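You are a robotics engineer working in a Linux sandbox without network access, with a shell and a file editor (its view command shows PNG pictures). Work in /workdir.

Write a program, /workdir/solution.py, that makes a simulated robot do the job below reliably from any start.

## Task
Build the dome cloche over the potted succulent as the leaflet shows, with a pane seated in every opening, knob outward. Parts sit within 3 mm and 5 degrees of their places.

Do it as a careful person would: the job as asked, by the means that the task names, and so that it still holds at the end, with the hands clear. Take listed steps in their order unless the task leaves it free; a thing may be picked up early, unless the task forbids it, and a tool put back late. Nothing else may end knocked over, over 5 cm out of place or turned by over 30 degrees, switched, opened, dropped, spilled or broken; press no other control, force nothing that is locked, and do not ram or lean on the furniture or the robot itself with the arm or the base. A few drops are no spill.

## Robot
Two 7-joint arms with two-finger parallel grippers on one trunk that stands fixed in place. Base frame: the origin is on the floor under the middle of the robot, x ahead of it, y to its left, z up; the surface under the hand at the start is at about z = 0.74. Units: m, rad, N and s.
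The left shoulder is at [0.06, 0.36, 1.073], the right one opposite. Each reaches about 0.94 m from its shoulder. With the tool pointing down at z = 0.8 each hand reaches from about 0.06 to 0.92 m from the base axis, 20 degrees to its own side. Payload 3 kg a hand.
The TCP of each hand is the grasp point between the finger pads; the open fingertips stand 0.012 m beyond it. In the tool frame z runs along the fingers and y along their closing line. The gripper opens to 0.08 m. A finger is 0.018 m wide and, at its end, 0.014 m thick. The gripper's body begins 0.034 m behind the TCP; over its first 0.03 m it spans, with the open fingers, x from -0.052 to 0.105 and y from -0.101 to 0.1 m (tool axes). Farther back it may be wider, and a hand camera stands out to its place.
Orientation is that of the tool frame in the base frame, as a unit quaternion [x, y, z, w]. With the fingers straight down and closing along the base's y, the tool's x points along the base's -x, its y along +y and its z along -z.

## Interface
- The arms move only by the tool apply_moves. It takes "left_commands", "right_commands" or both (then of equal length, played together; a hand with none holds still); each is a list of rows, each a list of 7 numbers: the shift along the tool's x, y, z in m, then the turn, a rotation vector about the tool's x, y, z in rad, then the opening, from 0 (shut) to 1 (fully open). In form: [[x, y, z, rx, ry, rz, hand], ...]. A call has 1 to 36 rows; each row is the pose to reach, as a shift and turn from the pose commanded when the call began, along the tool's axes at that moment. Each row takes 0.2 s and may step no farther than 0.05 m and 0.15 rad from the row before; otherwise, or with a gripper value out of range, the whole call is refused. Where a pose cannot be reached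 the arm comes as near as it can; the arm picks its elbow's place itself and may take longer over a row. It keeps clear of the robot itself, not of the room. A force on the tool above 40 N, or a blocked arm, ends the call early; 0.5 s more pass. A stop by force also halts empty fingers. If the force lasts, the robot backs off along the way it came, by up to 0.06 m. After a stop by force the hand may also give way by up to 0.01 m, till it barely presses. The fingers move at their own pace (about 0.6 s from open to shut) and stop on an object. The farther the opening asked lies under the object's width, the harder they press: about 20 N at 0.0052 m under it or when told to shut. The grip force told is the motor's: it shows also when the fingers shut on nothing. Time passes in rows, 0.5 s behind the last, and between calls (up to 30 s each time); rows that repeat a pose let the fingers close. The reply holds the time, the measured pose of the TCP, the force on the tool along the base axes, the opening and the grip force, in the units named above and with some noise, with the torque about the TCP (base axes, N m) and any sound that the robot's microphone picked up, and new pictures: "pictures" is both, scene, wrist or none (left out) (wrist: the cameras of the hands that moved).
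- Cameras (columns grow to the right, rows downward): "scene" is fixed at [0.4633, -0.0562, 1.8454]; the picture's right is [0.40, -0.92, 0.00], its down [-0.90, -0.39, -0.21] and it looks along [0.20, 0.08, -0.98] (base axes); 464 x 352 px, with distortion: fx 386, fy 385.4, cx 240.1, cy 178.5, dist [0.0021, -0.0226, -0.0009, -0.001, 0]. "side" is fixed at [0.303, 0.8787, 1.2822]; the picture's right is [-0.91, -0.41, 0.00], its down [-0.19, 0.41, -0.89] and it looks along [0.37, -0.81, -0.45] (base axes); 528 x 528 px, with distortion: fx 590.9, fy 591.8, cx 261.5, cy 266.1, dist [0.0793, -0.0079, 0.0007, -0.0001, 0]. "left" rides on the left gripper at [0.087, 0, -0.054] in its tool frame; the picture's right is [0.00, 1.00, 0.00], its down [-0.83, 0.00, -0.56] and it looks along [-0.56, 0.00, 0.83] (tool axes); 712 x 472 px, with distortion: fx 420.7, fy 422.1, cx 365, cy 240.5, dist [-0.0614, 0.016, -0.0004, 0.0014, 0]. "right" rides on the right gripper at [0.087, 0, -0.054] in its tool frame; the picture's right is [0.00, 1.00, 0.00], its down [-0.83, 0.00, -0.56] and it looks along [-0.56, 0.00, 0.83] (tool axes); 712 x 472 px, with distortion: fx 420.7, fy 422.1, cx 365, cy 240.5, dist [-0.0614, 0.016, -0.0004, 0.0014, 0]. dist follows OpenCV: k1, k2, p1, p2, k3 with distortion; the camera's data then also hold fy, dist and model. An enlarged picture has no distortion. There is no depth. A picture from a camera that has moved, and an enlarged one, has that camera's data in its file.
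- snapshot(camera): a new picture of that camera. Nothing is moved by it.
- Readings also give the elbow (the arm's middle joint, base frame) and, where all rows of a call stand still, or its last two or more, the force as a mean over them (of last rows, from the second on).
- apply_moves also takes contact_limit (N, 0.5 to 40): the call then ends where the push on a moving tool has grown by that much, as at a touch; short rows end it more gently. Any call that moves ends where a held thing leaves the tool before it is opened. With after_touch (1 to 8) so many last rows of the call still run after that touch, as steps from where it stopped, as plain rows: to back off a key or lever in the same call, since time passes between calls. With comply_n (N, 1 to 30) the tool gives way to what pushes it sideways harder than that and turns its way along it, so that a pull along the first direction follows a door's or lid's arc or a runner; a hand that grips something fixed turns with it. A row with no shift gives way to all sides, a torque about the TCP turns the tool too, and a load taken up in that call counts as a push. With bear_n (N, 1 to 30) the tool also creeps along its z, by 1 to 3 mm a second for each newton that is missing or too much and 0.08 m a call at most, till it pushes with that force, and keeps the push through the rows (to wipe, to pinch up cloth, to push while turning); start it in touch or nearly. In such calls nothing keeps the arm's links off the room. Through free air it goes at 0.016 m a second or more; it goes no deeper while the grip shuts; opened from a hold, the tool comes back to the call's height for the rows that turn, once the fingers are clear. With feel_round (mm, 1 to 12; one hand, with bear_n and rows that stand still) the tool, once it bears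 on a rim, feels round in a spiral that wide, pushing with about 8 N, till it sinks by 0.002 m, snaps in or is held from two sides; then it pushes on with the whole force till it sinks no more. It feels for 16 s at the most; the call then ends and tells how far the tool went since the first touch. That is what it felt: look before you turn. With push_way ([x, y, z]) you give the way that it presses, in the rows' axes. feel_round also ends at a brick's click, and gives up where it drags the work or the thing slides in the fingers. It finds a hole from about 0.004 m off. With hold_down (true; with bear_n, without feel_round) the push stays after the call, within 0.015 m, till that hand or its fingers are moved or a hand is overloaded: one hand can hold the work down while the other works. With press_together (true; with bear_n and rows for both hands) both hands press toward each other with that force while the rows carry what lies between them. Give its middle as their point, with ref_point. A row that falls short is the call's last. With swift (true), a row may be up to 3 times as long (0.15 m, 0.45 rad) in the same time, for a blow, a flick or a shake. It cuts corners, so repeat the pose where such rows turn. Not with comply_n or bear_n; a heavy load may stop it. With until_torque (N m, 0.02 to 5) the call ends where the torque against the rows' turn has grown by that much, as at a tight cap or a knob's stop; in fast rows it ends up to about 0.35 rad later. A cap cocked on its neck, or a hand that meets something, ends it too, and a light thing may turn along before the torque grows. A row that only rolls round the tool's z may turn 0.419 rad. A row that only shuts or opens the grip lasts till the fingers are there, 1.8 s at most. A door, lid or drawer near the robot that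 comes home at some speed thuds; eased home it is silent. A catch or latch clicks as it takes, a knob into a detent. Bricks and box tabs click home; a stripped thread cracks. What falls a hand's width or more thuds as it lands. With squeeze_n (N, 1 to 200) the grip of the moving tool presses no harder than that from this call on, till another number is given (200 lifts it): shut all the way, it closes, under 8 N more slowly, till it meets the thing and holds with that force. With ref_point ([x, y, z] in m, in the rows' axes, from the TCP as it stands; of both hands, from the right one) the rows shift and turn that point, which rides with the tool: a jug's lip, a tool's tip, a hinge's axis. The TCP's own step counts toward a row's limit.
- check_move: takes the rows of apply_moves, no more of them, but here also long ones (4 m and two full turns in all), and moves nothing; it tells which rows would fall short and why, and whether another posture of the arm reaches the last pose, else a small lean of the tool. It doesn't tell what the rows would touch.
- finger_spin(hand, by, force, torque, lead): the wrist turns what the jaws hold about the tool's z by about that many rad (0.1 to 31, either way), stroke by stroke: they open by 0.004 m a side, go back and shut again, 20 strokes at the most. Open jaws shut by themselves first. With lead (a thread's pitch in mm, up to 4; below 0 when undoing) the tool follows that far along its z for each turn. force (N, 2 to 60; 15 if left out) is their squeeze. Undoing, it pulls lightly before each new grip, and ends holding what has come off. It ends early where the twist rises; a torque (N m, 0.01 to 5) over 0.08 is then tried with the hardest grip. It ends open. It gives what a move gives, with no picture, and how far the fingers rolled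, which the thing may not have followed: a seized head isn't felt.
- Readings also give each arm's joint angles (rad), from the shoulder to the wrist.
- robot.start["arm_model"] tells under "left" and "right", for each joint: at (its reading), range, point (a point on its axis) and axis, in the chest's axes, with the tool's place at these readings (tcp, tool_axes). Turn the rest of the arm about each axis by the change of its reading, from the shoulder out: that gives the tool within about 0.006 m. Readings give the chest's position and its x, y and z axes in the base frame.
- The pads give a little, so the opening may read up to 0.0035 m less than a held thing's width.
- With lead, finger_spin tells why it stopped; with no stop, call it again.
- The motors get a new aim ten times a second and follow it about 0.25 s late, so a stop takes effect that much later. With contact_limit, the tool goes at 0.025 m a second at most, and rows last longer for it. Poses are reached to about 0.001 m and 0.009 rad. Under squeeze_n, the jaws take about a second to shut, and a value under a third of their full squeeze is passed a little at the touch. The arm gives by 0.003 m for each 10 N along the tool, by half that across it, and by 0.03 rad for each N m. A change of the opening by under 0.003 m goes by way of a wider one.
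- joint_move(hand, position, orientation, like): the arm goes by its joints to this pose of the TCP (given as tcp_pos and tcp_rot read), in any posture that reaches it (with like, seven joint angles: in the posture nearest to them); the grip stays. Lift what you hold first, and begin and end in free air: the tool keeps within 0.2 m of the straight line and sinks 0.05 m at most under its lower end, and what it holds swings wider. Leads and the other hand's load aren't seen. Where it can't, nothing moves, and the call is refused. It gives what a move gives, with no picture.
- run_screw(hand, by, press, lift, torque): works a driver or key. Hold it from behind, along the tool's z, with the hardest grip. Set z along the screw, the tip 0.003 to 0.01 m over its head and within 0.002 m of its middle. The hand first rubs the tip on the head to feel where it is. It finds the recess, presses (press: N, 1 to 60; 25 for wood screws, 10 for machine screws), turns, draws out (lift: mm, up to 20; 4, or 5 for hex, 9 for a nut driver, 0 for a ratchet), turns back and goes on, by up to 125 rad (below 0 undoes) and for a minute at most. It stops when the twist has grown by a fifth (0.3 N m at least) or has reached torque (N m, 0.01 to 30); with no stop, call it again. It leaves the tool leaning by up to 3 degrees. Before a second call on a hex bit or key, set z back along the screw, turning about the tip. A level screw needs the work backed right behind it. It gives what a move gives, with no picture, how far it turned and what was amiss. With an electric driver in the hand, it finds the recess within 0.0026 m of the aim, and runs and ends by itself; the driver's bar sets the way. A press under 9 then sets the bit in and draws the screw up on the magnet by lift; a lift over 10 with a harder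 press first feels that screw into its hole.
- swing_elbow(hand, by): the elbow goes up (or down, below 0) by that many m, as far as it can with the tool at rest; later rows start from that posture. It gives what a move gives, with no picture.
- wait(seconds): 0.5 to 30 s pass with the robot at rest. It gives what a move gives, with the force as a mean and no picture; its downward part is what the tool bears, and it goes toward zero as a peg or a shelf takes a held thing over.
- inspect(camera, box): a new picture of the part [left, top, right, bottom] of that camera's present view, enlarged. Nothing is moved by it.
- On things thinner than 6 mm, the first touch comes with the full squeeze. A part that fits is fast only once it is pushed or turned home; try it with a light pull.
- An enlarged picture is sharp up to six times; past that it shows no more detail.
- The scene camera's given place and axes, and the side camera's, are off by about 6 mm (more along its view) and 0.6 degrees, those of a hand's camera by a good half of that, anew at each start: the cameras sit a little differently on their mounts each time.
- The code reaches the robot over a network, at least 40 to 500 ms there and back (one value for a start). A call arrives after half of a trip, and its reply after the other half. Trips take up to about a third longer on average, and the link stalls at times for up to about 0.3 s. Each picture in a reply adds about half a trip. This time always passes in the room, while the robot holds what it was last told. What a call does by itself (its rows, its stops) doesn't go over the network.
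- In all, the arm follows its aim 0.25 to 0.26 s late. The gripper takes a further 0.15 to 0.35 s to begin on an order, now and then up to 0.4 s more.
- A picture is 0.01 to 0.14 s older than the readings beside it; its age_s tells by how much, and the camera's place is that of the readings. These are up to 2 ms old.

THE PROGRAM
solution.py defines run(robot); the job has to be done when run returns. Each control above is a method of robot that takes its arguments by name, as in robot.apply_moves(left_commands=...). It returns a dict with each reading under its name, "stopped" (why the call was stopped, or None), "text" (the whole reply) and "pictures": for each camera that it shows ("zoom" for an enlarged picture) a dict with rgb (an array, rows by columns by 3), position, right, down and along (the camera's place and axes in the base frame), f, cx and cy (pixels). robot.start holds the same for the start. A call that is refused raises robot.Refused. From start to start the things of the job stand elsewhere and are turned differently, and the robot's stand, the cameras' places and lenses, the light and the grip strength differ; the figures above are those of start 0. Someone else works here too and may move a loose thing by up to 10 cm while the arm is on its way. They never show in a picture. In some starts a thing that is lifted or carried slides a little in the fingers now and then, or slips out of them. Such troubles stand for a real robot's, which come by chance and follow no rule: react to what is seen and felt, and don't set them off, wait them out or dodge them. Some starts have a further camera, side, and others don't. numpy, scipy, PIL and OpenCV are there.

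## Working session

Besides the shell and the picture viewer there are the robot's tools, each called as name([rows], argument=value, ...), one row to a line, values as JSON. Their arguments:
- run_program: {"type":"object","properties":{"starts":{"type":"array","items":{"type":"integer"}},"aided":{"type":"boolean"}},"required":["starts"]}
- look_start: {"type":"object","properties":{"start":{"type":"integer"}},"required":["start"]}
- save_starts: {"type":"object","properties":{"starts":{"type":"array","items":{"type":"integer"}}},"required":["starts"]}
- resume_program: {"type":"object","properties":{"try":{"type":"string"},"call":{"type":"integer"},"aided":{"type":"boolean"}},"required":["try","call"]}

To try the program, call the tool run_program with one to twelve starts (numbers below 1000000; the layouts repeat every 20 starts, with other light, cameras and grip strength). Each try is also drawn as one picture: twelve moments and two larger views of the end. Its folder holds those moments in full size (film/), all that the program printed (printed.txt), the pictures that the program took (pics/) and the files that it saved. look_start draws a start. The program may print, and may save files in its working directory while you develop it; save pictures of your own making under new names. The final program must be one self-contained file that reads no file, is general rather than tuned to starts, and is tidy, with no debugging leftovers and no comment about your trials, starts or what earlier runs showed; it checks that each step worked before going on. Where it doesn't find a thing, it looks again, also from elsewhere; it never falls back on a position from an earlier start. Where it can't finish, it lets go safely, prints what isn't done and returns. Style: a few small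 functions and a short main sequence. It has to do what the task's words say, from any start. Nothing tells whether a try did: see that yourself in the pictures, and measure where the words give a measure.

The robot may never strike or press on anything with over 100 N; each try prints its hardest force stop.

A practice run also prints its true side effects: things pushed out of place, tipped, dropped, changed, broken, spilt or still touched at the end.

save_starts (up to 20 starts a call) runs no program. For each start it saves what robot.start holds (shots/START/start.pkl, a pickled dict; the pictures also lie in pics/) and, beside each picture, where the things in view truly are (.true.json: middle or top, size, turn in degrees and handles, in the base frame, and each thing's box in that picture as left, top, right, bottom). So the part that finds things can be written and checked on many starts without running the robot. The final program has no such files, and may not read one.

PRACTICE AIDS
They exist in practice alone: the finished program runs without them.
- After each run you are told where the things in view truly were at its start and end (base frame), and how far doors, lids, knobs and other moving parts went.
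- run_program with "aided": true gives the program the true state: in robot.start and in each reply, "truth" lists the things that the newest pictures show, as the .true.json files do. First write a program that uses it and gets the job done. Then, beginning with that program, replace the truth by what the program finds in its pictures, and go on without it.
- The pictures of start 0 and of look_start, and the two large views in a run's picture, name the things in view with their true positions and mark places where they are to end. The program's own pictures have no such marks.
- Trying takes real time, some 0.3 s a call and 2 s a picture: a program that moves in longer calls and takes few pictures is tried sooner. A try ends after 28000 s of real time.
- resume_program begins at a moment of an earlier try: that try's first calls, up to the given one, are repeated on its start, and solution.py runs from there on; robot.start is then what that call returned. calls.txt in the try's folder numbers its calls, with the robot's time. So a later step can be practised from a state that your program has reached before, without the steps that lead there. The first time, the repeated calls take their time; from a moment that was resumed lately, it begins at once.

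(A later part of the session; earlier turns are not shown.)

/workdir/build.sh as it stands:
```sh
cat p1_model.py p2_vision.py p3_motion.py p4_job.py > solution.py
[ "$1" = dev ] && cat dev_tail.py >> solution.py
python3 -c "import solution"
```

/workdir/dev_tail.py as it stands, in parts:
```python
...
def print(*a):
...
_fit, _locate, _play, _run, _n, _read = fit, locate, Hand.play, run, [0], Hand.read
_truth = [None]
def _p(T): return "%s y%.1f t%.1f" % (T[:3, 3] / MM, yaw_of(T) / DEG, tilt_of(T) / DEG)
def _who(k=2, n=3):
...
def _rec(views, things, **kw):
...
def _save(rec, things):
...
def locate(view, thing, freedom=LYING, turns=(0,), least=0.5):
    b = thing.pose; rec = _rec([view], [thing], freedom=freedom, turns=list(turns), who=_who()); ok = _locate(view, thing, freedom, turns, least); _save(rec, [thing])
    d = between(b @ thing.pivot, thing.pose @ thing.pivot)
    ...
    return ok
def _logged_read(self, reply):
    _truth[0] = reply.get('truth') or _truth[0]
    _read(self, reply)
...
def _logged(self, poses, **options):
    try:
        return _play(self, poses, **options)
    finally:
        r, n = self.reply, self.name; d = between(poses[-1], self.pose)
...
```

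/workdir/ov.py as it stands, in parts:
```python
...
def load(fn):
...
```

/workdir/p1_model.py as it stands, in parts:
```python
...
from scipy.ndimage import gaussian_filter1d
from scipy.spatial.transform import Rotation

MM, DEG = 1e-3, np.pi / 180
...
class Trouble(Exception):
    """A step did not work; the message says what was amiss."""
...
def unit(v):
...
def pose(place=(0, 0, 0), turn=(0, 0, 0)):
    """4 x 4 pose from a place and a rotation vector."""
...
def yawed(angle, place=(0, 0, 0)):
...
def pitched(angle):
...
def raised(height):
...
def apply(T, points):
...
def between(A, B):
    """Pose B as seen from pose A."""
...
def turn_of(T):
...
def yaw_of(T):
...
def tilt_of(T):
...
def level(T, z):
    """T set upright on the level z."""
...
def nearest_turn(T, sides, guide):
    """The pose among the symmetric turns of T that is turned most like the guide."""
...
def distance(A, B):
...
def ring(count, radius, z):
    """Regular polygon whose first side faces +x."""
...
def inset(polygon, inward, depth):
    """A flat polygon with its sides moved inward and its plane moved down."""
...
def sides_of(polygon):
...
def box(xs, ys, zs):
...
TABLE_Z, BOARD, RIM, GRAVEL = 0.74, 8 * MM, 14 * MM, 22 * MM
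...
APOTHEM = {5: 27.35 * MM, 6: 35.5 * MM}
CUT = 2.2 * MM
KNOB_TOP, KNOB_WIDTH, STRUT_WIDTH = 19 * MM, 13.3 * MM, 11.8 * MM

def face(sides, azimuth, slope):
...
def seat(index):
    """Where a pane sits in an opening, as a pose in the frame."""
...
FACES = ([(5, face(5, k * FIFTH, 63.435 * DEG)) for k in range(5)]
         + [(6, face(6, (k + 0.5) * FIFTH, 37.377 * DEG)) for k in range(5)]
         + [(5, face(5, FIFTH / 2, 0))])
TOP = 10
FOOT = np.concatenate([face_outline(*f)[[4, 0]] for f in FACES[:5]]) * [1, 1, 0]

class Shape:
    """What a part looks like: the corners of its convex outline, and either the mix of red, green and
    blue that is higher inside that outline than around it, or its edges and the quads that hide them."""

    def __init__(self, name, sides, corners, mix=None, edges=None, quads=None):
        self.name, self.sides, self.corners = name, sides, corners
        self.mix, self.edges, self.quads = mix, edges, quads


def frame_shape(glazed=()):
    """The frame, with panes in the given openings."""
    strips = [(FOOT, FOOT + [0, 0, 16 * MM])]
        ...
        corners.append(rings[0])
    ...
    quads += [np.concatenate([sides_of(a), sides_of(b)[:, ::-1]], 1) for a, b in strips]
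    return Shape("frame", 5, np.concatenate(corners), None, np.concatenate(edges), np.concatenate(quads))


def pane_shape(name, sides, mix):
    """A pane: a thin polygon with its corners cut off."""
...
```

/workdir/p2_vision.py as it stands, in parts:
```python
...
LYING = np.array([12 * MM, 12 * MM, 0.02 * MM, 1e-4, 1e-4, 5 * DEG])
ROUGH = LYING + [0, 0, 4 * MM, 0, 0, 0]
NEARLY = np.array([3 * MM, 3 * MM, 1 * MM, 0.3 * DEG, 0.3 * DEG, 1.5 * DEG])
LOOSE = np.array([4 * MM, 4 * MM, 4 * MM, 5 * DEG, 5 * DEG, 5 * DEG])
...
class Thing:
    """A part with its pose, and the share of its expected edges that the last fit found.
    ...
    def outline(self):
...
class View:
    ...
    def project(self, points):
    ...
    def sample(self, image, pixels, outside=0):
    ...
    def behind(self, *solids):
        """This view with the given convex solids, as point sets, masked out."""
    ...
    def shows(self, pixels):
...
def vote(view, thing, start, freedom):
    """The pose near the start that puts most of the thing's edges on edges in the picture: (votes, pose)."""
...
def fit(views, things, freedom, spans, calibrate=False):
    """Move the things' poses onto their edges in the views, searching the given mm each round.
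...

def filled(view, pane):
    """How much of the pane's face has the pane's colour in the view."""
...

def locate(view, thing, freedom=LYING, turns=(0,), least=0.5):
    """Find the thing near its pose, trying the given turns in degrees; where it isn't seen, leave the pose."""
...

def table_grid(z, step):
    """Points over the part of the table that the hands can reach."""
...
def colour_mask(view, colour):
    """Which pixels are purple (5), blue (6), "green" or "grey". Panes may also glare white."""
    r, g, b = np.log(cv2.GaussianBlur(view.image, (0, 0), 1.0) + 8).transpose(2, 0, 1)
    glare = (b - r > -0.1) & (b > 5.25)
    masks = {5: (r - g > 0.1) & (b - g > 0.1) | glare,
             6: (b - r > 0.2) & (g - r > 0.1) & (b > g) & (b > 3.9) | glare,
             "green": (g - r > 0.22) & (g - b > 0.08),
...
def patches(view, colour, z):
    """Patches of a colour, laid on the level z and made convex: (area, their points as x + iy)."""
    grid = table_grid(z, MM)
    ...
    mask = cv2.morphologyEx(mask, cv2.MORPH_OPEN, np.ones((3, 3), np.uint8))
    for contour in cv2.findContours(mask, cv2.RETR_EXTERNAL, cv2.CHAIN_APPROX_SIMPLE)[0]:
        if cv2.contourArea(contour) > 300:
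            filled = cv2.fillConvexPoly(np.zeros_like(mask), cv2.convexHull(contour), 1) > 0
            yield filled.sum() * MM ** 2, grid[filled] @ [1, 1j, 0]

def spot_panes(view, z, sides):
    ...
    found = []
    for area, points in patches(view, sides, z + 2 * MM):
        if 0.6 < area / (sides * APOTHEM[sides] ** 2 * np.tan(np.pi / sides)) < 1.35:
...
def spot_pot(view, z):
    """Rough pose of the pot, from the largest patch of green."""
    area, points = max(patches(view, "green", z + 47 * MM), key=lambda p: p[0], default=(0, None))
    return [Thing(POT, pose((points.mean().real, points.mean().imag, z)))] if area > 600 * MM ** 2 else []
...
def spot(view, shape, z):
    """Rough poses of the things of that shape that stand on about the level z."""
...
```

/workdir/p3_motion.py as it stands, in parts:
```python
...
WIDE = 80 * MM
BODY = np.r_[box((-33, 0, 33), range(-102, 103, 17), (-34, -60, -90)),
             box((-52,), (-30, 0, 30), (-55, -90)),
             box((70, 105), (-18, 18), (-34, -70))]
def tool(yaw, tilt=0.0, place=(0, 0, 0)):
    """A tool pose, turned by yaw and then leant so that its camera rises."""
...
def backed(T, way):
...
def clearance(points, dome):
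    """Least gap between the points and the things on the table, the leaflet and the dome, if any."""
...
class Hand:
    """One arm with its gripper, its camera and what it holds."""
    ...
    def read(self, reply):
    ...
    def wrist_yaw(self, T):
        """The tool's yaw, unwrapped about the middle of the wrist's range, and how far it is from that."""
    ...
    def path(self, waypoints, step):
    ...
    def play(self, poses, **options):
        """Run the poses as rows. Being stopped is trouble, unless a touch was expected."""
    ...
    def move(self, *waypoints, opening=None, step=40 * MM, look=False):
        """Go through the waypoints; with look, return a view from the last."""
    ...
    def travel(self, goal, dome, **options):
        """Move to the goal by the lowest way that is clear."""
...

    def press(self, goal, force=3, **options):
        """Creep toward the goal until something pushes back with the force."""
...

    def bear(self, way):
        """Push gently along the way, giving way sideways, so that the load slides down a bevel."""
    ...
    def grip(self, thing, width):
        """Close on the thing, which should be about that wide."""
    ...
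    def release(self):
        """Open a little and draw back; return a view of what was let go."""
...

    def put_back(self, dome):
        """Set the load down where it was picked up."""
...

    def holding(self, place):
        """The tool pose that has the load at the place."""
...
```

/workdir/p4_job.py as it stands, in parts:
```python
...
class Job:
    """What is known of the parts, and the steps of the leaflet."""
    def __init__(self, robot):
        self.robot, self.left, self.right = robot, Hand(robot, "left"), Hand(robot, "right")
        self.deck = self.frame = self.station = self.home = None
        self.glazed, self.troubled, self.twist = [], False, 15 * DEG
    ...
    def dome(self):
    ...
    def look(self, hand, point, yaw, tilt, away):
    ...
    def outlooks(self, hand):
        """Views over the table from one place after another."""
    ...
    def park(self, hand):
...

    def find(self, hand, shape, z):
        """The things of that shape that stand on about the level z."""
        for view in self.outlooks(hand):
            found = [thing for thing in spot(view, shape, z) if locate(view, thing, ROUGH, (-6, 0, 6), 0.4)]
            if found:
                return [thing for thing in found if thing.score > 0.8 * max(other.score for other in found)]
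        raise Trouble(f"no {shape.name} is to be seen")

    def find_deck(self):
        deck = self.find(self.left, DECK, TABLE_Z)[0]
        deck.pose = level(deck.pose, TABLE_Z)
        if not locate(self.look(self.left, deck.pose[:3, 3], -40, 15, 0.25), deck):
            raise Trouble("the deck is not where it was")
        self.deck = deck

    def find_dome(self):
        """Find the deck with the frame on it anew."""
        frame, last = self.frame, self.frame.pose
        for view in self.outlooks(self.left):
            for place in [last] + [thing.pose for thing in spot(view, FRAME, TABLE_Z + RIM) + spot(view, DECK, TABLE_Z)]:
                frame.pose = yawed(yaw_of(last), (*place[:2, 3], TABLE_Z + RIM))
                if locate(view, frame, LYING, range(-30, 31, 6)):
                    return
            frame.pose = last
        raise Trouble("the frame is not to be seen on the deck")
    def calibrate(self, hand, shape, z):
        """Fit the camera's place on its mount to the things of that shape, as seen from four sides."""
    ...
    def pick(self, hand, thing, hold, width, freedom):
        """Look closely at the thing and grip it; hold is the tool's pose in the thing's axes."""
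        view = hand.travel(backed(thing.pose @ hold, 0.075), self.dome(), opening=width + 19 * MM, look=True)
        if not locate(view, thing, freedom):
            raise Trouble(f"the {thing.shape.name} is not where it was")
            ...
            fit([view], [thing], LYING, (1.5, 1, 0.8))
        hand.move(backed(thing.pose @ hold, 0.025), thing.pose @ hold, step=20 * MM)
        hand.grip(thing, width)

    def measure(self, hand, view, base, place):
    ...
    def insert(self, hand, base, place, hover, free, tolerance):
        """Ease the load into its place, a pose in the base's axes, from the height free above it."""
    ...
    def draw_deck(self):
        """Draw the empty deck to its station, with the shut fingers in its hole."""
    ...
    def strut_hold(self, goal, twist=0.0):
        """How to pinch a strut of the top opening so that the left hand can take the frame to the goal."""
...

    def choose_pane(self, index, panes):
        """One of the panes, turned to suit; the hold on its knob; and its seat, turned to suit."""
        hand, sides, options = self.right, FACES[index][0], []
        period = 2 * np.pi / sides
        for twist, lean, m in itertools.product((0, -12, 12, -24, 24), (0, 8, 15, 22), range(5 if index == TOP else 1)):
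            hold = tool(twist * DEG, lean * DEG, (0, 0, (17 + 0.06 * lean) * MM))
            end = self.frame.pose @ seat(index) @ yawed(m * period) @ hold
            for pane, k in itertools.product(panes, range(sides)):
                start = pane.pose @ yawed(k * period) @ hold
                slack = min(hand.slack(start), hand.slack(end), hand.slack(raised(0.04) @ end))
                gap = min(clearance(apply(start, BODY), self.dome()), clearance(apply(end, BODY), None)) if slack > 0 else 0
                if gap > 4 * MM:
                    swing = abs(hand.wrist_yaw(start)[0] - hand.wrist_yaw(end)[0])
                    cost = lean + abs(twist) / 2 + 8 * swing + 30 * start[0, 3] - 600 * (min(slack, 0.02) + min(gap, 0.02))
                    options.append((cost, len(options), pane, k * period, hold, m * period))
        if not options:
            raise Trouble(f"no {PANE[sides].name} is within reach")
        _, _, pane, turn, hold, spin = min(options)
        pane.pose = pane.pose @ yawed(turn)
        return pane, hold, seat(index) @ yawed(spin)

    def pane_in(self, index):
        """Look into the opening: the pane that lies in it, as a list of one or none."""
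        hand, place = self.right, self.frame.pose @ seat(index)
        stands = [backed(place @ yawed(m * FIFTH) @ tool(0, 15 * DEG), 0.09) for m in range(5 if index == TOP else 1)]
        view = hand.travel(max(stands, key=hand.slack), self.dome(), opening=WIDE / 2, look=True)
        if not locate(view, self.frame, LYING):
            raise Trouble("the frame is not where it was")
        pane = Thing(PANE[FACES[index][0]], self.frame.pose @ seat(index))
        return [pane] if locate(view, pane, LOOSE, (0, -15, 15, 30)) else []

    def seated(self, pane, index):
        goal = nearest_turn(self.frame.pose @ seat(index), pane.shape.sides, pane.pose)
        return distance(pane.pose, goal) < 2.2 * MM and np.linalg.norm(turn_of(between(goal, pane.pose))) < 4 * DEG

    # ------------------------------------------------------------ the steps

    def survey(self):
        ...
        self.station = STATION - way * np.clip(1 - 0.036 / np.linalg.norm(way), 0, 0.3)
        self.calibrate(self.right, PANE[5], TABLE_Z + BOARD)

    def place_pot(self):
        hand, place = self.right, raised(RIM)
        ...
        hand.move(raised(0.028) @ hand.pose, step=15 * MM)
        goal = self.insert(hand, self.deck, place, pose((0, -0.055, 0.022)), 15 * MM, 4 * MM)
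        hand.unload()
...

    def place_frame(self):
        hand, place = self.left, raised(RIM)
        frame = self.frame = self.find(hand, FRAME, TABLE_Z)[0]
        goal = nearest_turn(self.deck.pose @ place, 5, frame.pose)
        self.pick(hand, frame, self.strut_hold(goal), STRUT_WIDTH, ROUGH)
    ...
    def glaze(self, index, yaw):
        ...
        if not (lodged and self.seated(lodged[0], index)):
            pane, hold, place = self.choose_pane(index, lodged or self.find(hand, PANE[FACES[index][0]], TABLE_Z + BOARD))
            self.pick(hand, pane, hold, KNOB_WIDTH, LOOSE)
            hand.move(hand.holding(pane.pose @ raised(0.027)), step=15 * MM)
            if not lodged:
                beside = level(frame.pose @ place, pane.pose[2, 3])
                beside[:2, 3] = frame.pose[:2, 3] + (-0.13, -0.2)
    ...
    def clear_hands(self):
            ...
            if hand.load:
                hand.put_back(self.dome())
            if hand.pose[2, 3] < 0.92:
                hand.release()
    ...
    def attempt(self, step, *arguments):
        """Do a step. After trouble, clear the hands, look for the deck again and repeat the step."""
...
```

View /workdir/v/a.png

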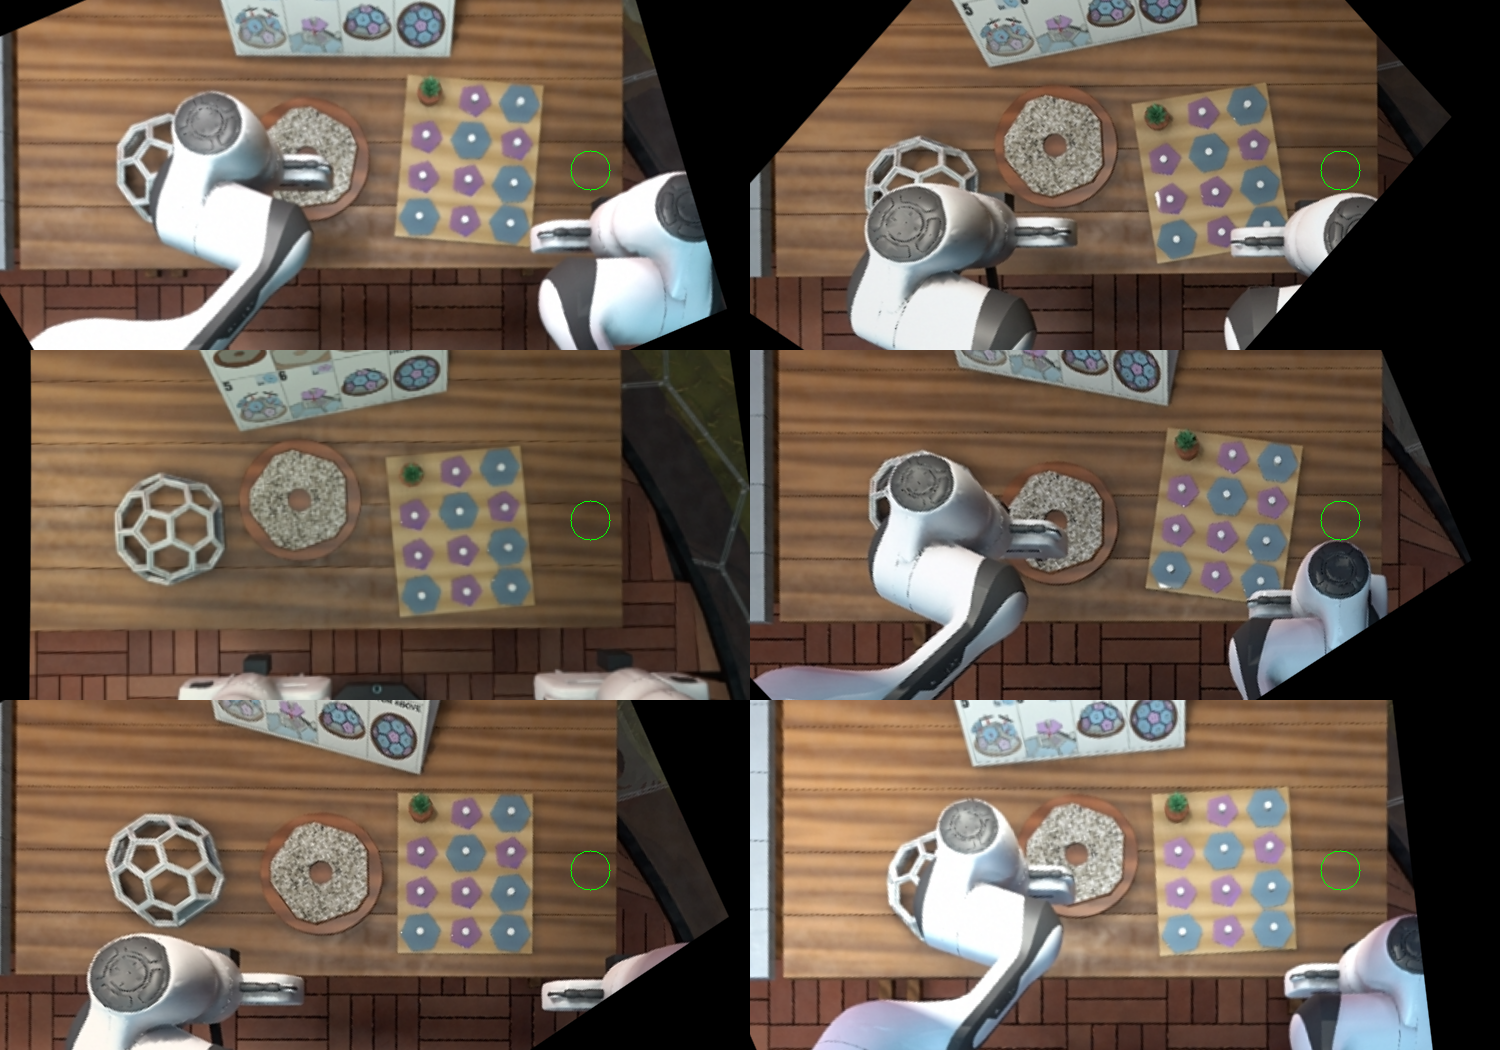

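View /workdir/v/b.png

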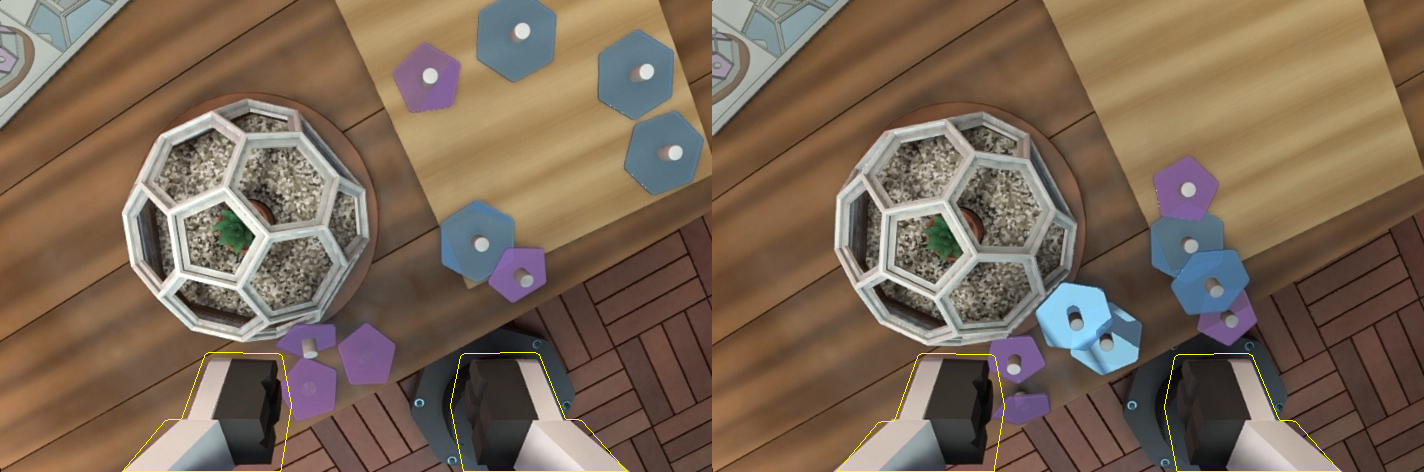

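```bash
cd /workdir
python3 - <<'E'
def sub(fn,a,b):
    s=open(fn).read(); assert s.count(a)==1,(fn,a,s.count(a)); open(fn,'w').write(s.replace(a,b))
def cut(fn,a,b,new):
    s=open(fn).read(); i=s.index(a); j=s.index(b,i) if b else len(s); open(fn,'w').write(s[:i]+new+s[j:])
# ---- model
sub('p1_model.py','from scipy.spatial','from scipy.optimize import linprog\nfrom scipy.spatial')
cut('p1_model.py','class Shape:','def frame_shape','''class Shape:
    """What a part looks like: the corners of its convex outline, and either its edges and the quads that hide them,
    or the mix of red, green and blue that is higher inside that outline than around it. At its marks it has its colour."""

    def __init__(self, name, sides, corners, mix=None, colour=None, marks=None, edges=None, quads=None):
        self.name, self.sides, self.corners = name, sides, corners
        self.mix, self.colour, self.marks, self.edges, self.quads = mix, colour, marks, edges, quads


''')
sub('p1_model.py','None, np.concatenate(edges), np.concatenate(quads))','edges=np.concatenate(edges), quads=np.concatenate(quads))')
cut('p1_model.py','def pane_shape',None,'''def pane_shape(name, sides, mix, colour):
    """A pane: a thin polygon with its corners cut off."""
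    rims = [sides_of(ring(sides, APOTHEM[sides] / np.cos(np.pi / sides), z * MM)) for z in (0.5, 2.6)]
    ends = np.concatenate(rims)
    corners = (ends + CUT * unit(ends[:, ::-1] - ends)).reshape(-1, 3)
    return Shape(name, sides, corners, mix, colour, ring(20, 0.75 * APOTHEM[sides], 3 * MM))


PANE = {5: pane_shape("five-sided pane", 5, (0, -1, 1), "purple"),
        6: pane_shape("six-sided pane", 6, (-1, 0, 0.95), "blue")}
FRAME = frame_shape()
DECK = Shape("deck", 5, inset(FOOT, 12.2 * MM, -GRAVEL), (-1, 1.5, 0))
POT = Shape("pot", 24, np.concatenate([ring(24, r * MM, z * MM) for r, z in ((20, 1), (23.45, 21), (23.45, 34))]),
            (1, -1.6, 0.6), "green", ring(8, 6 * MM, 47 * MM))


def resting(place, deck):
    """The pose in which the frame comes to rest when it is let down at that place, on or beside the deck."""
    foot = ring(72, 0.107, 0) + [0, 0, 1]
    radii = np.linalg.norm(foot[:, :2] + place[:2, 3] - deck[:2, 3], axis=1)
    ground = np.select([radii < 0.1, radii < 0.123], [GRAVEL, RIM], 0)
    x_slope, y_slope, z = linprog([0, 0, 1], -foot, -ground, bounds=(None, None)).x
    return pose((*place[:2, 3], TABLE_Z + z), (y_slope, -x_slope, 0)) @ yawed(yaw_of(place))


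''')
# ---- vision
sub('p2_vision.py','HELD = ','ANYHOW = np.array([10 * MM, 10 * MM, 10 * MM, 20 * DEG, 20 * DEG, 20 * DEG])\nHELD = ')
cut('p2_vision.py','def filled','def table_grid','''def filled(view, thing):
    """What share of the thing's marks has its colour in the view."""
    pixels = view.project(apply(thing.pose, thing.shape.marks))
    return view.sample(colour_mask(view, thing.shape.colour), pixels).sum() / max(view.shows(pixels).sum(), 1)


def uncluttered(view, shape):
    """The view for a fit of that shape: the pot's leaves are masked out."""
    view = view.behind()
    if shape is POT:
        view.hidden[colour_mask(view, POT.colour) > 0] = 255
    return view


def locate(view, thing, freedom=LYING, turns=(0,), least=0.5, places=()):
    """Find the thing near its pose or the other places, trying the given turns in degrees.
    Where it isn't seen, leave the pose."""
    view, guess, results = uncluttered(view, thing.shape), thing.pose, []
    starts = [place @ yawed(turn * DEG) for place in (guess, *places) for turn in turns]
    if thing.shape.edges is None:
        for start, spans in itertools.product(starts, ((2, 1.5, 1, 0.8), (5, 3, 2, 1, 0.8), (12, 7, 4, 2, 1, 0.8))):
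            thing.pose = start
            fit([view], [thing], freedom, spans)
            results.append((thing.score - 0.005 * spans[0], thing.pose))
    else:
        thing.pose = max((vote(view, thing, start, freedom) for start in starts), key=lambda result: result[0])[1]
        for share in (0.4, 0.8, 0.5):
            thing.pose = vote(view, thing, thing.pose, share * freedom)[1]
            fit([view], [thing], 0.2 * freedom, (1.2, 0.8))
            results.append((thing.score, thing.pose))
    thing.pose = max(results, key=lambda result: result[0])[1]
    fit([view], [thing], 0.2 * freedom, (1.2, 0.8))
    if thing.shape in PANE.values() and filled(view, thing) < 0.5:
        thing.score = 0.0
    if thing.score < least:
        thing.pose = guess
    return thing.score >= least


def shows_knob(views, pane):
    """Whether a knob interrupts the colour of the pane's upper face."""
    points = apply(pane.pose, np.r_[pane.shape.marks, [[0, 0, 11 * MM]]])
    tints = sum(view.sample(view.image, view.project(points)) @ pane.shape.mix for view in views)
    return tints[-1] < max(0.5 * np.median(tints), 20)


def make_out(views, shape, point):
    """The pot or pane, however it lies, whose coloured part is near the point; None if there is none."""
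    grid = point + box(range(-45, 46, 3), range(-45, 46, 3), range(-27, 46, 3))
    merit = np.prod([view.sample(cv2.GaussianBlur(colour_mask(view, shape.colour), (0, 0), 25), view.project(grid))
                     for view in views], 0)
    random, clear, things = np.random.default_rng(0), [uncluttered(view, shape) for view in views], []
    for middle in random.choice(grid[merit >= 0.9 * merit.max()], 120):
        way, turn, tilt = random.uniform(0, [360, 360, 105 if shape is POT else 45]) * DEG
        place = yawed(way, middle) @ pitched(tilt) @ yawed(turn) @ pose(-shape.marks.mean(0))
        things.append(Thing(shape, place))
        fit(clear, things[-1:], ANYHOW, (10, 6, 4, 2, 1.2, 0.8))
    for thing in sorted(things, key=lambda thing: -thing.score)[:20]:
        if thing.score > 0.5 and min(filled(view, thing) for view in views) > 0.6:
            if shape is not POT and not shows_knob(views, thing):
                thing.pose = thing.pose @ pose((0, 0, 3 * MM), (np.pi, 0, 0))
            return thing


''')
sub('p2_vision.py','''purple (5), blue (6), "green" or "grey"''','purple, blue, green or grey')
sub('p2_vision.py','masks = {5: ','masks = {"purple": '); sub('p2_vision.py','             6: (b - r','             "blue": (b - r')
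sub('p2_vision.py','patches(view, sides, z','patches(view, PANE[sides].colour, z'); sub('p2_vision.py','patches(view, "green"','patches(view, POT.colour')
sub('p2_vision.py','"""Patches of a colour, laid on the level z and made convex: (area, their points as x + iy)."""','"""Patches of a colour, laid on the level z and made convex, largest first: (area, their points as x + iy)."""')
sub('p2_vision.py','''    for contour in cv2.findContours(mask, cv2.RETR_EXTERNAL, cv2.CHAIN_APPROX_SIMPLE)[0]:
        if cv2.contourArea(contour) > 300:
            filled = cv2.fillConvexPoly(np.zeros_like(mask), cv2.convexHull(contour), 1) > 0
            yield filled.sum() * MM ** 2, grid[filled] @ [1, 1j, 0]''','''    contours = cv2.findContours(mask, cv2.RETR_EXTERNAL, cv2.CHAIN_APPROX_SIMPLE)[0]
    for contour in sorted(contours, key=cv2.contourArea, reverse=True):
        if cv2.contourArea(contour) > 300:
            inside = cv2.fillConvexPoly(np.zeros_like(mask), cv2.convexHull(contour), 1) > 0
            yield inside.sum() * MM ** 2, grid[inside] @ [1, 1j, 0]''')
sub('p2_vision.py','max(patches(view, POT.colour, z + 47 * MM), key=lambda p: p[0], default=(0, None))','next(patches(view, POT.colour, z + 47 * MM), (0, None))')
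# ---- motion
cut('p3_motion.py','    def press','    def bear','''    def press(self, goal, force=3, step=1.2 * MM, **options):
        """Creep toward the goal until something pushes back with the force."""
        self.play(self.path([goal], max(step, distance(self.pose, goal) / 34)) + [goal], contact_limit=force, **options)

''')
cut('p3_motion.py','    def put_back','    def holding','''    def put_down(self, place, dome):
        """Lift the load clear, set it down at the place and let go."""
        lift, clear = raised(0.085 if self.load.shape is FRAME else 0.035), backed(self.pose, 15 * MM)
        self.move(clear, lift @ clear, step=15 * MM)
        self.travel(lift @ self.holding(place), dome, step=30 * MM)
        self.move(raised(14 * MM) @ self.holding(place), step=15 * MM)
        self.press(raised(-4 * MM) @ self.holding(place))
        self.release()

''')
# ---- job
sub('p4_job.py','self.deck = self.frame = self.station = self.home = None','self.deck = self.frame = self.station = self.spare = self.home = None')
cut('p4_job.py','    def find(self','    def find_deck','''    def find(self, hand, shape, z):
        """The things of that shape that stand on about the level z."""
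        least = 0.0 if shape is POT else 0.4
        for view in self.outlooks(hand):
            found = [thing for thing in spot(view, shape, z) if locate(view, thing, ROUGH, (-6, 0, 6), least)]
            if found:
                return [thing for thing in found if thing.score >= 0.8 * max(other.score for other in found)]
        raise Trouble(f"no {shape.name} is to be seen")

    def strays(self, shape, count):
        """Of so many loose things of that shape, those that don't plainly lie flat, made out from close by."""
        hand, z = self.right, TABLE_Z + BOARD
        for view in self.outlooks(hand):
            flat = [thing for thing in spot(view, shape, z) if shape is not POT and locate(view, thing, ROUGH, least=0.9)]
            if len(flat) >= count:
                return
            known = [thing.outline() for thing in flat + [self.frame] if thing]
            for _, points in itertools.islice(patches(view.behind(*known), shape.colour, z + 20 * MM), 3):
                point = np.array([points.mean().real, points.mean().imag, z + 20 * MM])
                if point[0] > 0.55 and np.linalg.norm((point - hand.shoulder)[:2]) < 0.93:
                    views = [self.look(hand, point, yaw, tilt, 0.2).behind(*known) for yaw, tilt in ((185, 45), (110, 15))]
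                    yield from filter(None, [make_out(views, shape, point)])

''')
sub('p4_job.py','    def find_dome','''    def find_fallen(self):
        """Find the frame about where it was last held, though it may lie partly on the deck."""
        frame, last = self.frame, self.frame.pose
        places = [resting(pose(shift) @ last, self.deck.pose) for shift in box(range(-45, 46, 18), range(-45, 46, 18), [0])]
        for yaw in (-40, -130):
            view = self.look(self.left, (*last[:2, 3], TABLE_Z + 0.05), yaw, 25, 0.32)
            frame.pose = resting(last, self.deck.pose)
            if locate(view, frame, ROUGH, range(-16, 17, 8), 0.25, places) and locate(view, frame, LOOSE, least=0.45):
                return
        frame.pose = self.find(self.left, FRAME, TABLE_Z)[0].pose

    def find_dome''')
sub('p4_job.py','''        view = hand.travel(backed(thing.pose @ hold, 0.075), self.dome(), opening=width + 19 * MM, look=True)
''','''        opening = min(1.5 * width + 12 * MM, WIDE)
        view = hand.travel(backed(thing.pose @ hold, 0.075), self.dome(), opening=opening, look=True)
''')
sub('p4_job.py','''        hand.move(backed(thing.pose @ hold, 0.025), thing.pose @ hold, step=20 * MM)
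        hand.grip(thing, width)
''','''        hand.move(backed(thing.pose @ hold, 0.025), step=25 * MM)
        hand.press(thing.pose @ hold, 8, 5 * MM)
        if distance(hand.pose, thing.pose @ hold) > 5 * MM:
            raise Trouble(f"the fingers met something on the way to the {thing.shape.name}")
        hand.grip(thing, width)

    def set_right(self, thing, spare):
        """Carry a thing that lies askew or far off to the spare place, and turn it as far upright as
        the hand can; it tips the rest of the way. It is held by its collar, its knob or else its edges."""
        hand, shape, options = self.right, thing.shape, []
        if shape is POT:
            height, width, spins, leans = 28 * MM, POT_WIDTH, range(0, 360, 15), range(-130, 131, 10)
        elif tilt_of(thing.pose) < 90 * DEG:
            height, width, spins, leans = 18.5 * MM, KNOB_WIDTH, range(0, 360, 15), range(-15, 36, 5)
        else:
            height, width, leans = 1.5 * MM, PANE_WIDTH[shape.sides], range(-180, 180, 10)
            spins = range(90, 450, 60 if shape.sides == 6 else 36)
        tips = box((-9, 9), (-1, 1), (12,)) * [1, (min(1.5 * width + 12 * MM, WIDE) / 2 + 14 * MM) / MM, 1]
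        for spin, lean, twist in itertools.product(spins, leans, (0, -15, 15, -30, 30) if shape is POT else (0,)):
            hold, reached = tool(spin * DEG, lean * DEG, (0, 0, height)), np.clip(lean, -15, 60)
            start = thing.pose @ hold
            start[:3, :3] = yawed(twist * DEG)[:3, :3] @ start[:3, :3]
            slack = min(hand.slack(start), hand.slack(backed(start, 0.075))) if start[2, 2] < -0.5 else 0
            if slack > 0 and clearance(apply(start, BODY), self.dome()) > 0:
                room = apply(start, tips)[:, 2].min() - thing.outline()[:, 2].min()
                cost = abs(lean - reached) + abs(reached) / 3 + abs(twist) / 2 - 2000 * (min(room, 0.012) + min(slack, 0.01))
                options += [(cost, len(options), start, hold, reached)] if room > 2 * MM else []
        if not options:
            raise Trouble(f"the {shape.name} lies out of reach")
        _, _, start, hold, reached = min(options)
        self.pick(hand, thing, between(thing.pose, start), width, NEARLY)
        thing.pivot = hold
        place = tool(180 * DEG, reached * DEG, spare) @ np.linalg.inv(hold)
        hand.origin = raised(spare[2] - apply(place, shape.corners)[:, 2].min()) @ place
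        hand.put_down(hand.origin, self.dome())
''')
sub('p1_model.py','KNOB_TOP, KNOB_WIDTH, STRUT_WIDTH = 19 * MM, 13.3 * MM, 11.8 * MM','KNOB_TOP, KNOB_WIDTH, STRUT_WIDTH, POT_WIDTH = 19 * MM, 13.3 * MM, 11.8 * MM, 46 * MM\nPANE_WIDTH = {5: 60 * MM, 6: 70 * MM}')
cut('p4_job.py','    def choose_pane','    def pane_in','''    def choose_pane(self, index, panes):
        """One of the panes, turned to suit; the hold on its knob; and its seat, turned to suit. None if none will do."""
        hand, sides, options = self.right, FACES[index][0], []
        period = 2 * np.pi / sides
        for twist, lean, m in itertools.product((0, -12, 12, -24, 24), (0, 8, 15, 22), range(5 if index == TOP else 1)):
            hold = tool(twist * DEG, lean * DEG, (0, 0, (17 + 0.06 * lean) * MM))
            end = self.frame.pose @ seat(index) @ yawed(m * period) @ hold
            for pane, k in itertools.product(panes, range(sides)):
                start = pane.pose @ yawed(k * period) @ hold
                slack = min(hand.slack(start), hand.slack(end), hand.slack(raised(0.04) @ end))
                gap = min(clearance(apply(start, BODY), None), clearance(apply(end, BODY), None)) if slack > 0 else 0
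                if gap > 4 * MM and clearance(apply(start, BODY), self.dome()) > 4 * MM:
                    swing = abs(hand.wrist_yaw(start)[0] - hand.wrist_yaw(end)[0])
                    cost = lean + abs(twist) / 2 + 8 * swing + 30 * start[0, 3] - 600 * (min(slack, 0.02) + min(gap, 0.02))
                    cost -= 100 * (distance(start, pose(self.spare)) < 0.06)
                    options.append((cost, len(options), pane, k * period, hold, m * period))
        if options:
            _, _, pane, turn, hold, spin = min(options)
            pane.pose = pane.pose @ yawed(turn)
            return pane, hold, seat(index) @ yawed(spin)

    def supply(self, index):
        """Choose a loose pane for the opening. One that lies askew or far off is first laid on the spare place."""
        shape = PANE[FACES[index][0]]
        due = sum(sides == shape.sides for k, (sides, _) in enumerate(FACES) if k not in self.glazed)
        for _ in range(4):
            stray = next((pane for pane in self.strays(shape, due) if tilt_of(pane.pose) > 6 * DEG), None) if self.troubled else None
            if not stray:
                panes = self.find(self.right, shape, TABLE_Z + BOARD)
                choice = self.choose_pane(index, panes)
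                if choice:
                    return choice
                stray = min(panes, key=lambda pane: distance(pane.pose, pose(self.spare)))
            self.set_right(stray, self.spare)
        raise Trouble(f"no {shape.name} can be taken to its opening")

''')
sub('p4_job.py','''        self.calibrate(self.right, PANE[5], TABLE_Z + BOARD)
''','''        panes = self.calibrate(self.right, PANE[5], TABLE_Z + BOARD)
        self.spare = (0.76, min(pane.pose[1, 3] for pane in panes) - 0.135, TABLE_Z)
''')
cut('p4_job.py','    def place_pot','        goal = self.insert(hand, self.deck, place, pose((0, -0.055','''    def upright_pot(self):
        """The pot, set on its foot on the gravel if it had fallen."""
        for _ in range(4):
            pot = next(self.strays(POT, 1), None)
            if not pot:
                raise Trouble("the pot is not to be seen")
            if tilt_of(pot.pose) < 7 * DEG:
                return pot
            self.set_right(pot, self.deck.pose[:3, 3] + (-0.035, -0.05, GRAVEL))
        raise Trouble("the pot does not stand up")

    def place_pot(self):
        hand, place = self.right, raised(RIM)
        pot = self.upright_pot() if self.troubled else self.find(hand, POT, TABLE_Z + BOARD)[0]
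        if distance(pot.pose, self.deck.pose @ place) < 4 * MM:
            return self.park(hand)
        holds = [tool(yaw * DEG, lean * DEG, (0, 0, 31 * MM)) for lean in range(30, 51, 5) for yaw in (195, 180)]
        if hand.slack(pose((self.deck.pose @ place)[:3, 3]) @ holds[4]) < 5 * MM:
            self.park(hand)
            self.draw_deck()
        ends = [pose(pot.pose[:3, 3]), pose((self.deck.pose @ place)[:3, 3])]
        holds = [hold for hold in holds if min(hand.slack(end @ hold) for end in ends) > 3 * MM]
        if not holds:
            raise Trouble("the pot or the deck is out of reach")
        pot.pose = ends[0]
        self.pick(hand, pot, holds[0], POT_WIDTH, ROUGH)
        hand.move(raised(TABLE_Z + 0.036 - pot.pose[2, 3]) @ hand.pose, step=15 * MM)
''')
sub('p4_job.py','''        frame = self.frame = self.find(hand, FRAME, TABLE_Z)[0]
''','''        if self.frame:
            self.start_over()
        frame = self.frame = self.find(hand, FRAME, TABLE_Z)[0]
        self.stand = frame.pose
''')
sub('p4_job.py','self.station = self.spare =','self.station = self.stand = self.spare =')
sub('p4_job.py','    def place_frame','''    def start_over(self):
        """Take the frame back to its stand if it lies on the deck, and see that the pot is still in."""
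        hand, frame = self.left, self.frame
        self.find_fallen()
        if distance(frame.pose, self.deck.pose) < 0.24:
            stand = nearest_turn(level(self.stand, TABLE_Z), 5, frame.pose)
            self.pick(hand, frame, self.strut_hold(stand), STRUT_WIDTH, LOOSE)
            hand.origin = stand
            hand.put_down(stand, None)
            self.find_deck()
        self.park(hand)
        self.place_pot()

    def place_frame''')
sub('p4_job.py','''            pane, hold, place = self.choose_pane(index, lodged or self.find(hand, PANE[FACES[index][0]], TABLE_Z + BOARD))
''','''            pane, hold, place = self.choose_pane(index, lodged) or self.supply(index)
''')
sub('p4_job.py','''            if not lodged:
''','''            if pane in lodged:
                hand.origin = level(pose(self.spare) @ yawed(yaw_of(pane.pose)), TABLE_Z)
            else:
''')
sub('p4_job.py','''                hand.put_back(self.dome())
''','''                hand.put_down(hand.origin, self.dome())
''')
# ---- dev
sub('dev_tail.py','least=0.5):','least=0.5, places=()):'); sub('dev_tail.py','turns=list(turns), who','turns=list(turns), places=list(places), who'); sub('dev_tail.py','freedom, turns, least)','freedom, turns, least, places)')
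sub('dev_tail.py','def _logged_read','''_make_out = make_out
def make_out(views, shape, point):
    rec = _rec(views, [Thing(shape, pose(point))], who='make_out', point=point); t = _make_out(views, shape, point); _save(rec, [t or Thing(shape, pose(point))])
    near = min((u for u in _truth[0] or [] if u['name'][:3] == shape.name[:3]), key=lambda u: np.linalg.norm(u['centre'] - point), default=None)
    print('  MADE', _n[0], shape.name[:4], t and 's%.2f %s' % (t.score, _p(t.pose)), 'truth', near and (near['centre'], near['tilt'])); return t
DROPS, _left, _rng, _grip = {}, [None], np.random.default_rng(), Hand.grip
def _dropping_grip(self, thing, width):
    _grip(self, thing, width); _left[0] = None; plan = DROPS.get(thing.shape.name[:3])
    if plan and _who(2, 2).split('<')[1] in ('place_pot', 'place_frame', 'glaze') and plan[0] > 0 and _rng.random() < plan[1]: plan[0] -= 1; _left[0] = _rng.integers(*plan[2])
Hand.grip = _dropping_grip
def _dropping(self, poses, **options):
    if self.load and _left[0] is not None and not options.get('contact_limit'):
        k = _left[0]; _left[0] -= len(poses)
        if k < len(poses):
            _left[0] = None; rel = [between(self.pose, T) for T in (poses + poses[-1:] * 2)[:k + 3]]; wide = min(1., (self.opening + .03) / WIDE)
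            self.read(self.robot.apply_moves(**{self.name + '_commands': [[*map(float, T[:3, 3]), *map(float, turn_of(T)), wide * (i >= k)] for i, T in enumerate(rel)]}))
            print('  DROPPED', self.load.shape.name, _p(self.load.pose)); return _play(self, [self.pose] * 2)
    return _play(self, poses, **options)
def _logged_read''')
sub('dev_tail.py','        return _play(self, poses, **options)\n    finally','        return _dropping(self, poses, **options)\n    finally')
E
cat > t_potdrop.py <<'E'

DROPS.update(pot=[1, 1, (5, 15)])
def run(robot):
    job = Job(robot)
    try:
        job.attempt(job.survey); job.attempt(job.place_pot); print('NOTE pot in')
        DROPS.update(fra=[1, 1, (5, 21)]); job.attempt(job.place_frame); print('NOTE frame on')
    except Trouble as t: print('Not done', t)
    except Exception: print(traceback.format_exc())
E
sh build.sh dev && python3 - <<'E'
import solution as S, numpy as np, time
from ov import *
for d in (.26,.22,.18,.14,.1,.05,.01): print(d,S._p(S.resting(S.pose((0,d,0)),np.eye(4))))
# make_out on the far views of the drop experiment, as a smoke test
rec,views,_=load('runs/013_start14/drop'+sorted(n for n in __import__('os').listdir('runs/013_start14') if n.startswith('drop'))[3][4:])
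for u in rec['truth']:
    if 'five' in u['name'] and u['tilt']>10:
        t0=time.time(); t=S._make_out(views[1:],S.PANE[5],np.array([*u['centre'][:2],.768])); print(u['centre'],u['tilt'],t and (t.score,S._p(t.pose)),time.time()-t0)
E
cat t_potdrop.py >> solution.py
```

```text
0.26 [  0. 260. 740.] y0.0 t0.0
0.22 [  0.  220.  747.2] y0.0 t3.8
0.18 [  0.  180.  751.7] y0.0 t6.2
0.14 [  0.  140.  752.7] y0.0 t6.8
0.1 [  0.  100.  754.3] y0.0 t7.7
0.05 [  0.   50.  755.9] y0.0 t8.5
0.01 [  0.   10.  758.6] y0.0 t2.5
[0.592, 0.151, 0.751] 146 (np.float64(0.9615384615384616), '[596.9 147.1 758.5] y-96.7 t157.7') 0.7330095767974854
[0.594, -0.095, 0.757] 16 (np.float64(1.0), '[596.3 -92.7 750.4] y-176.2 t16.9') 0.7614724636077881
[0.639, 0.124, 0.765] 42 (np.float64(1.0), '[598.5  77.2 757.7] y-35.4 t144.4') 0.7572672367095947
[0.596, 0.08, 0.75] 144 (np.float64(1.0), '[597.4  77.9 755.1] y38.3 t145.8') 0.7634880542755127
```

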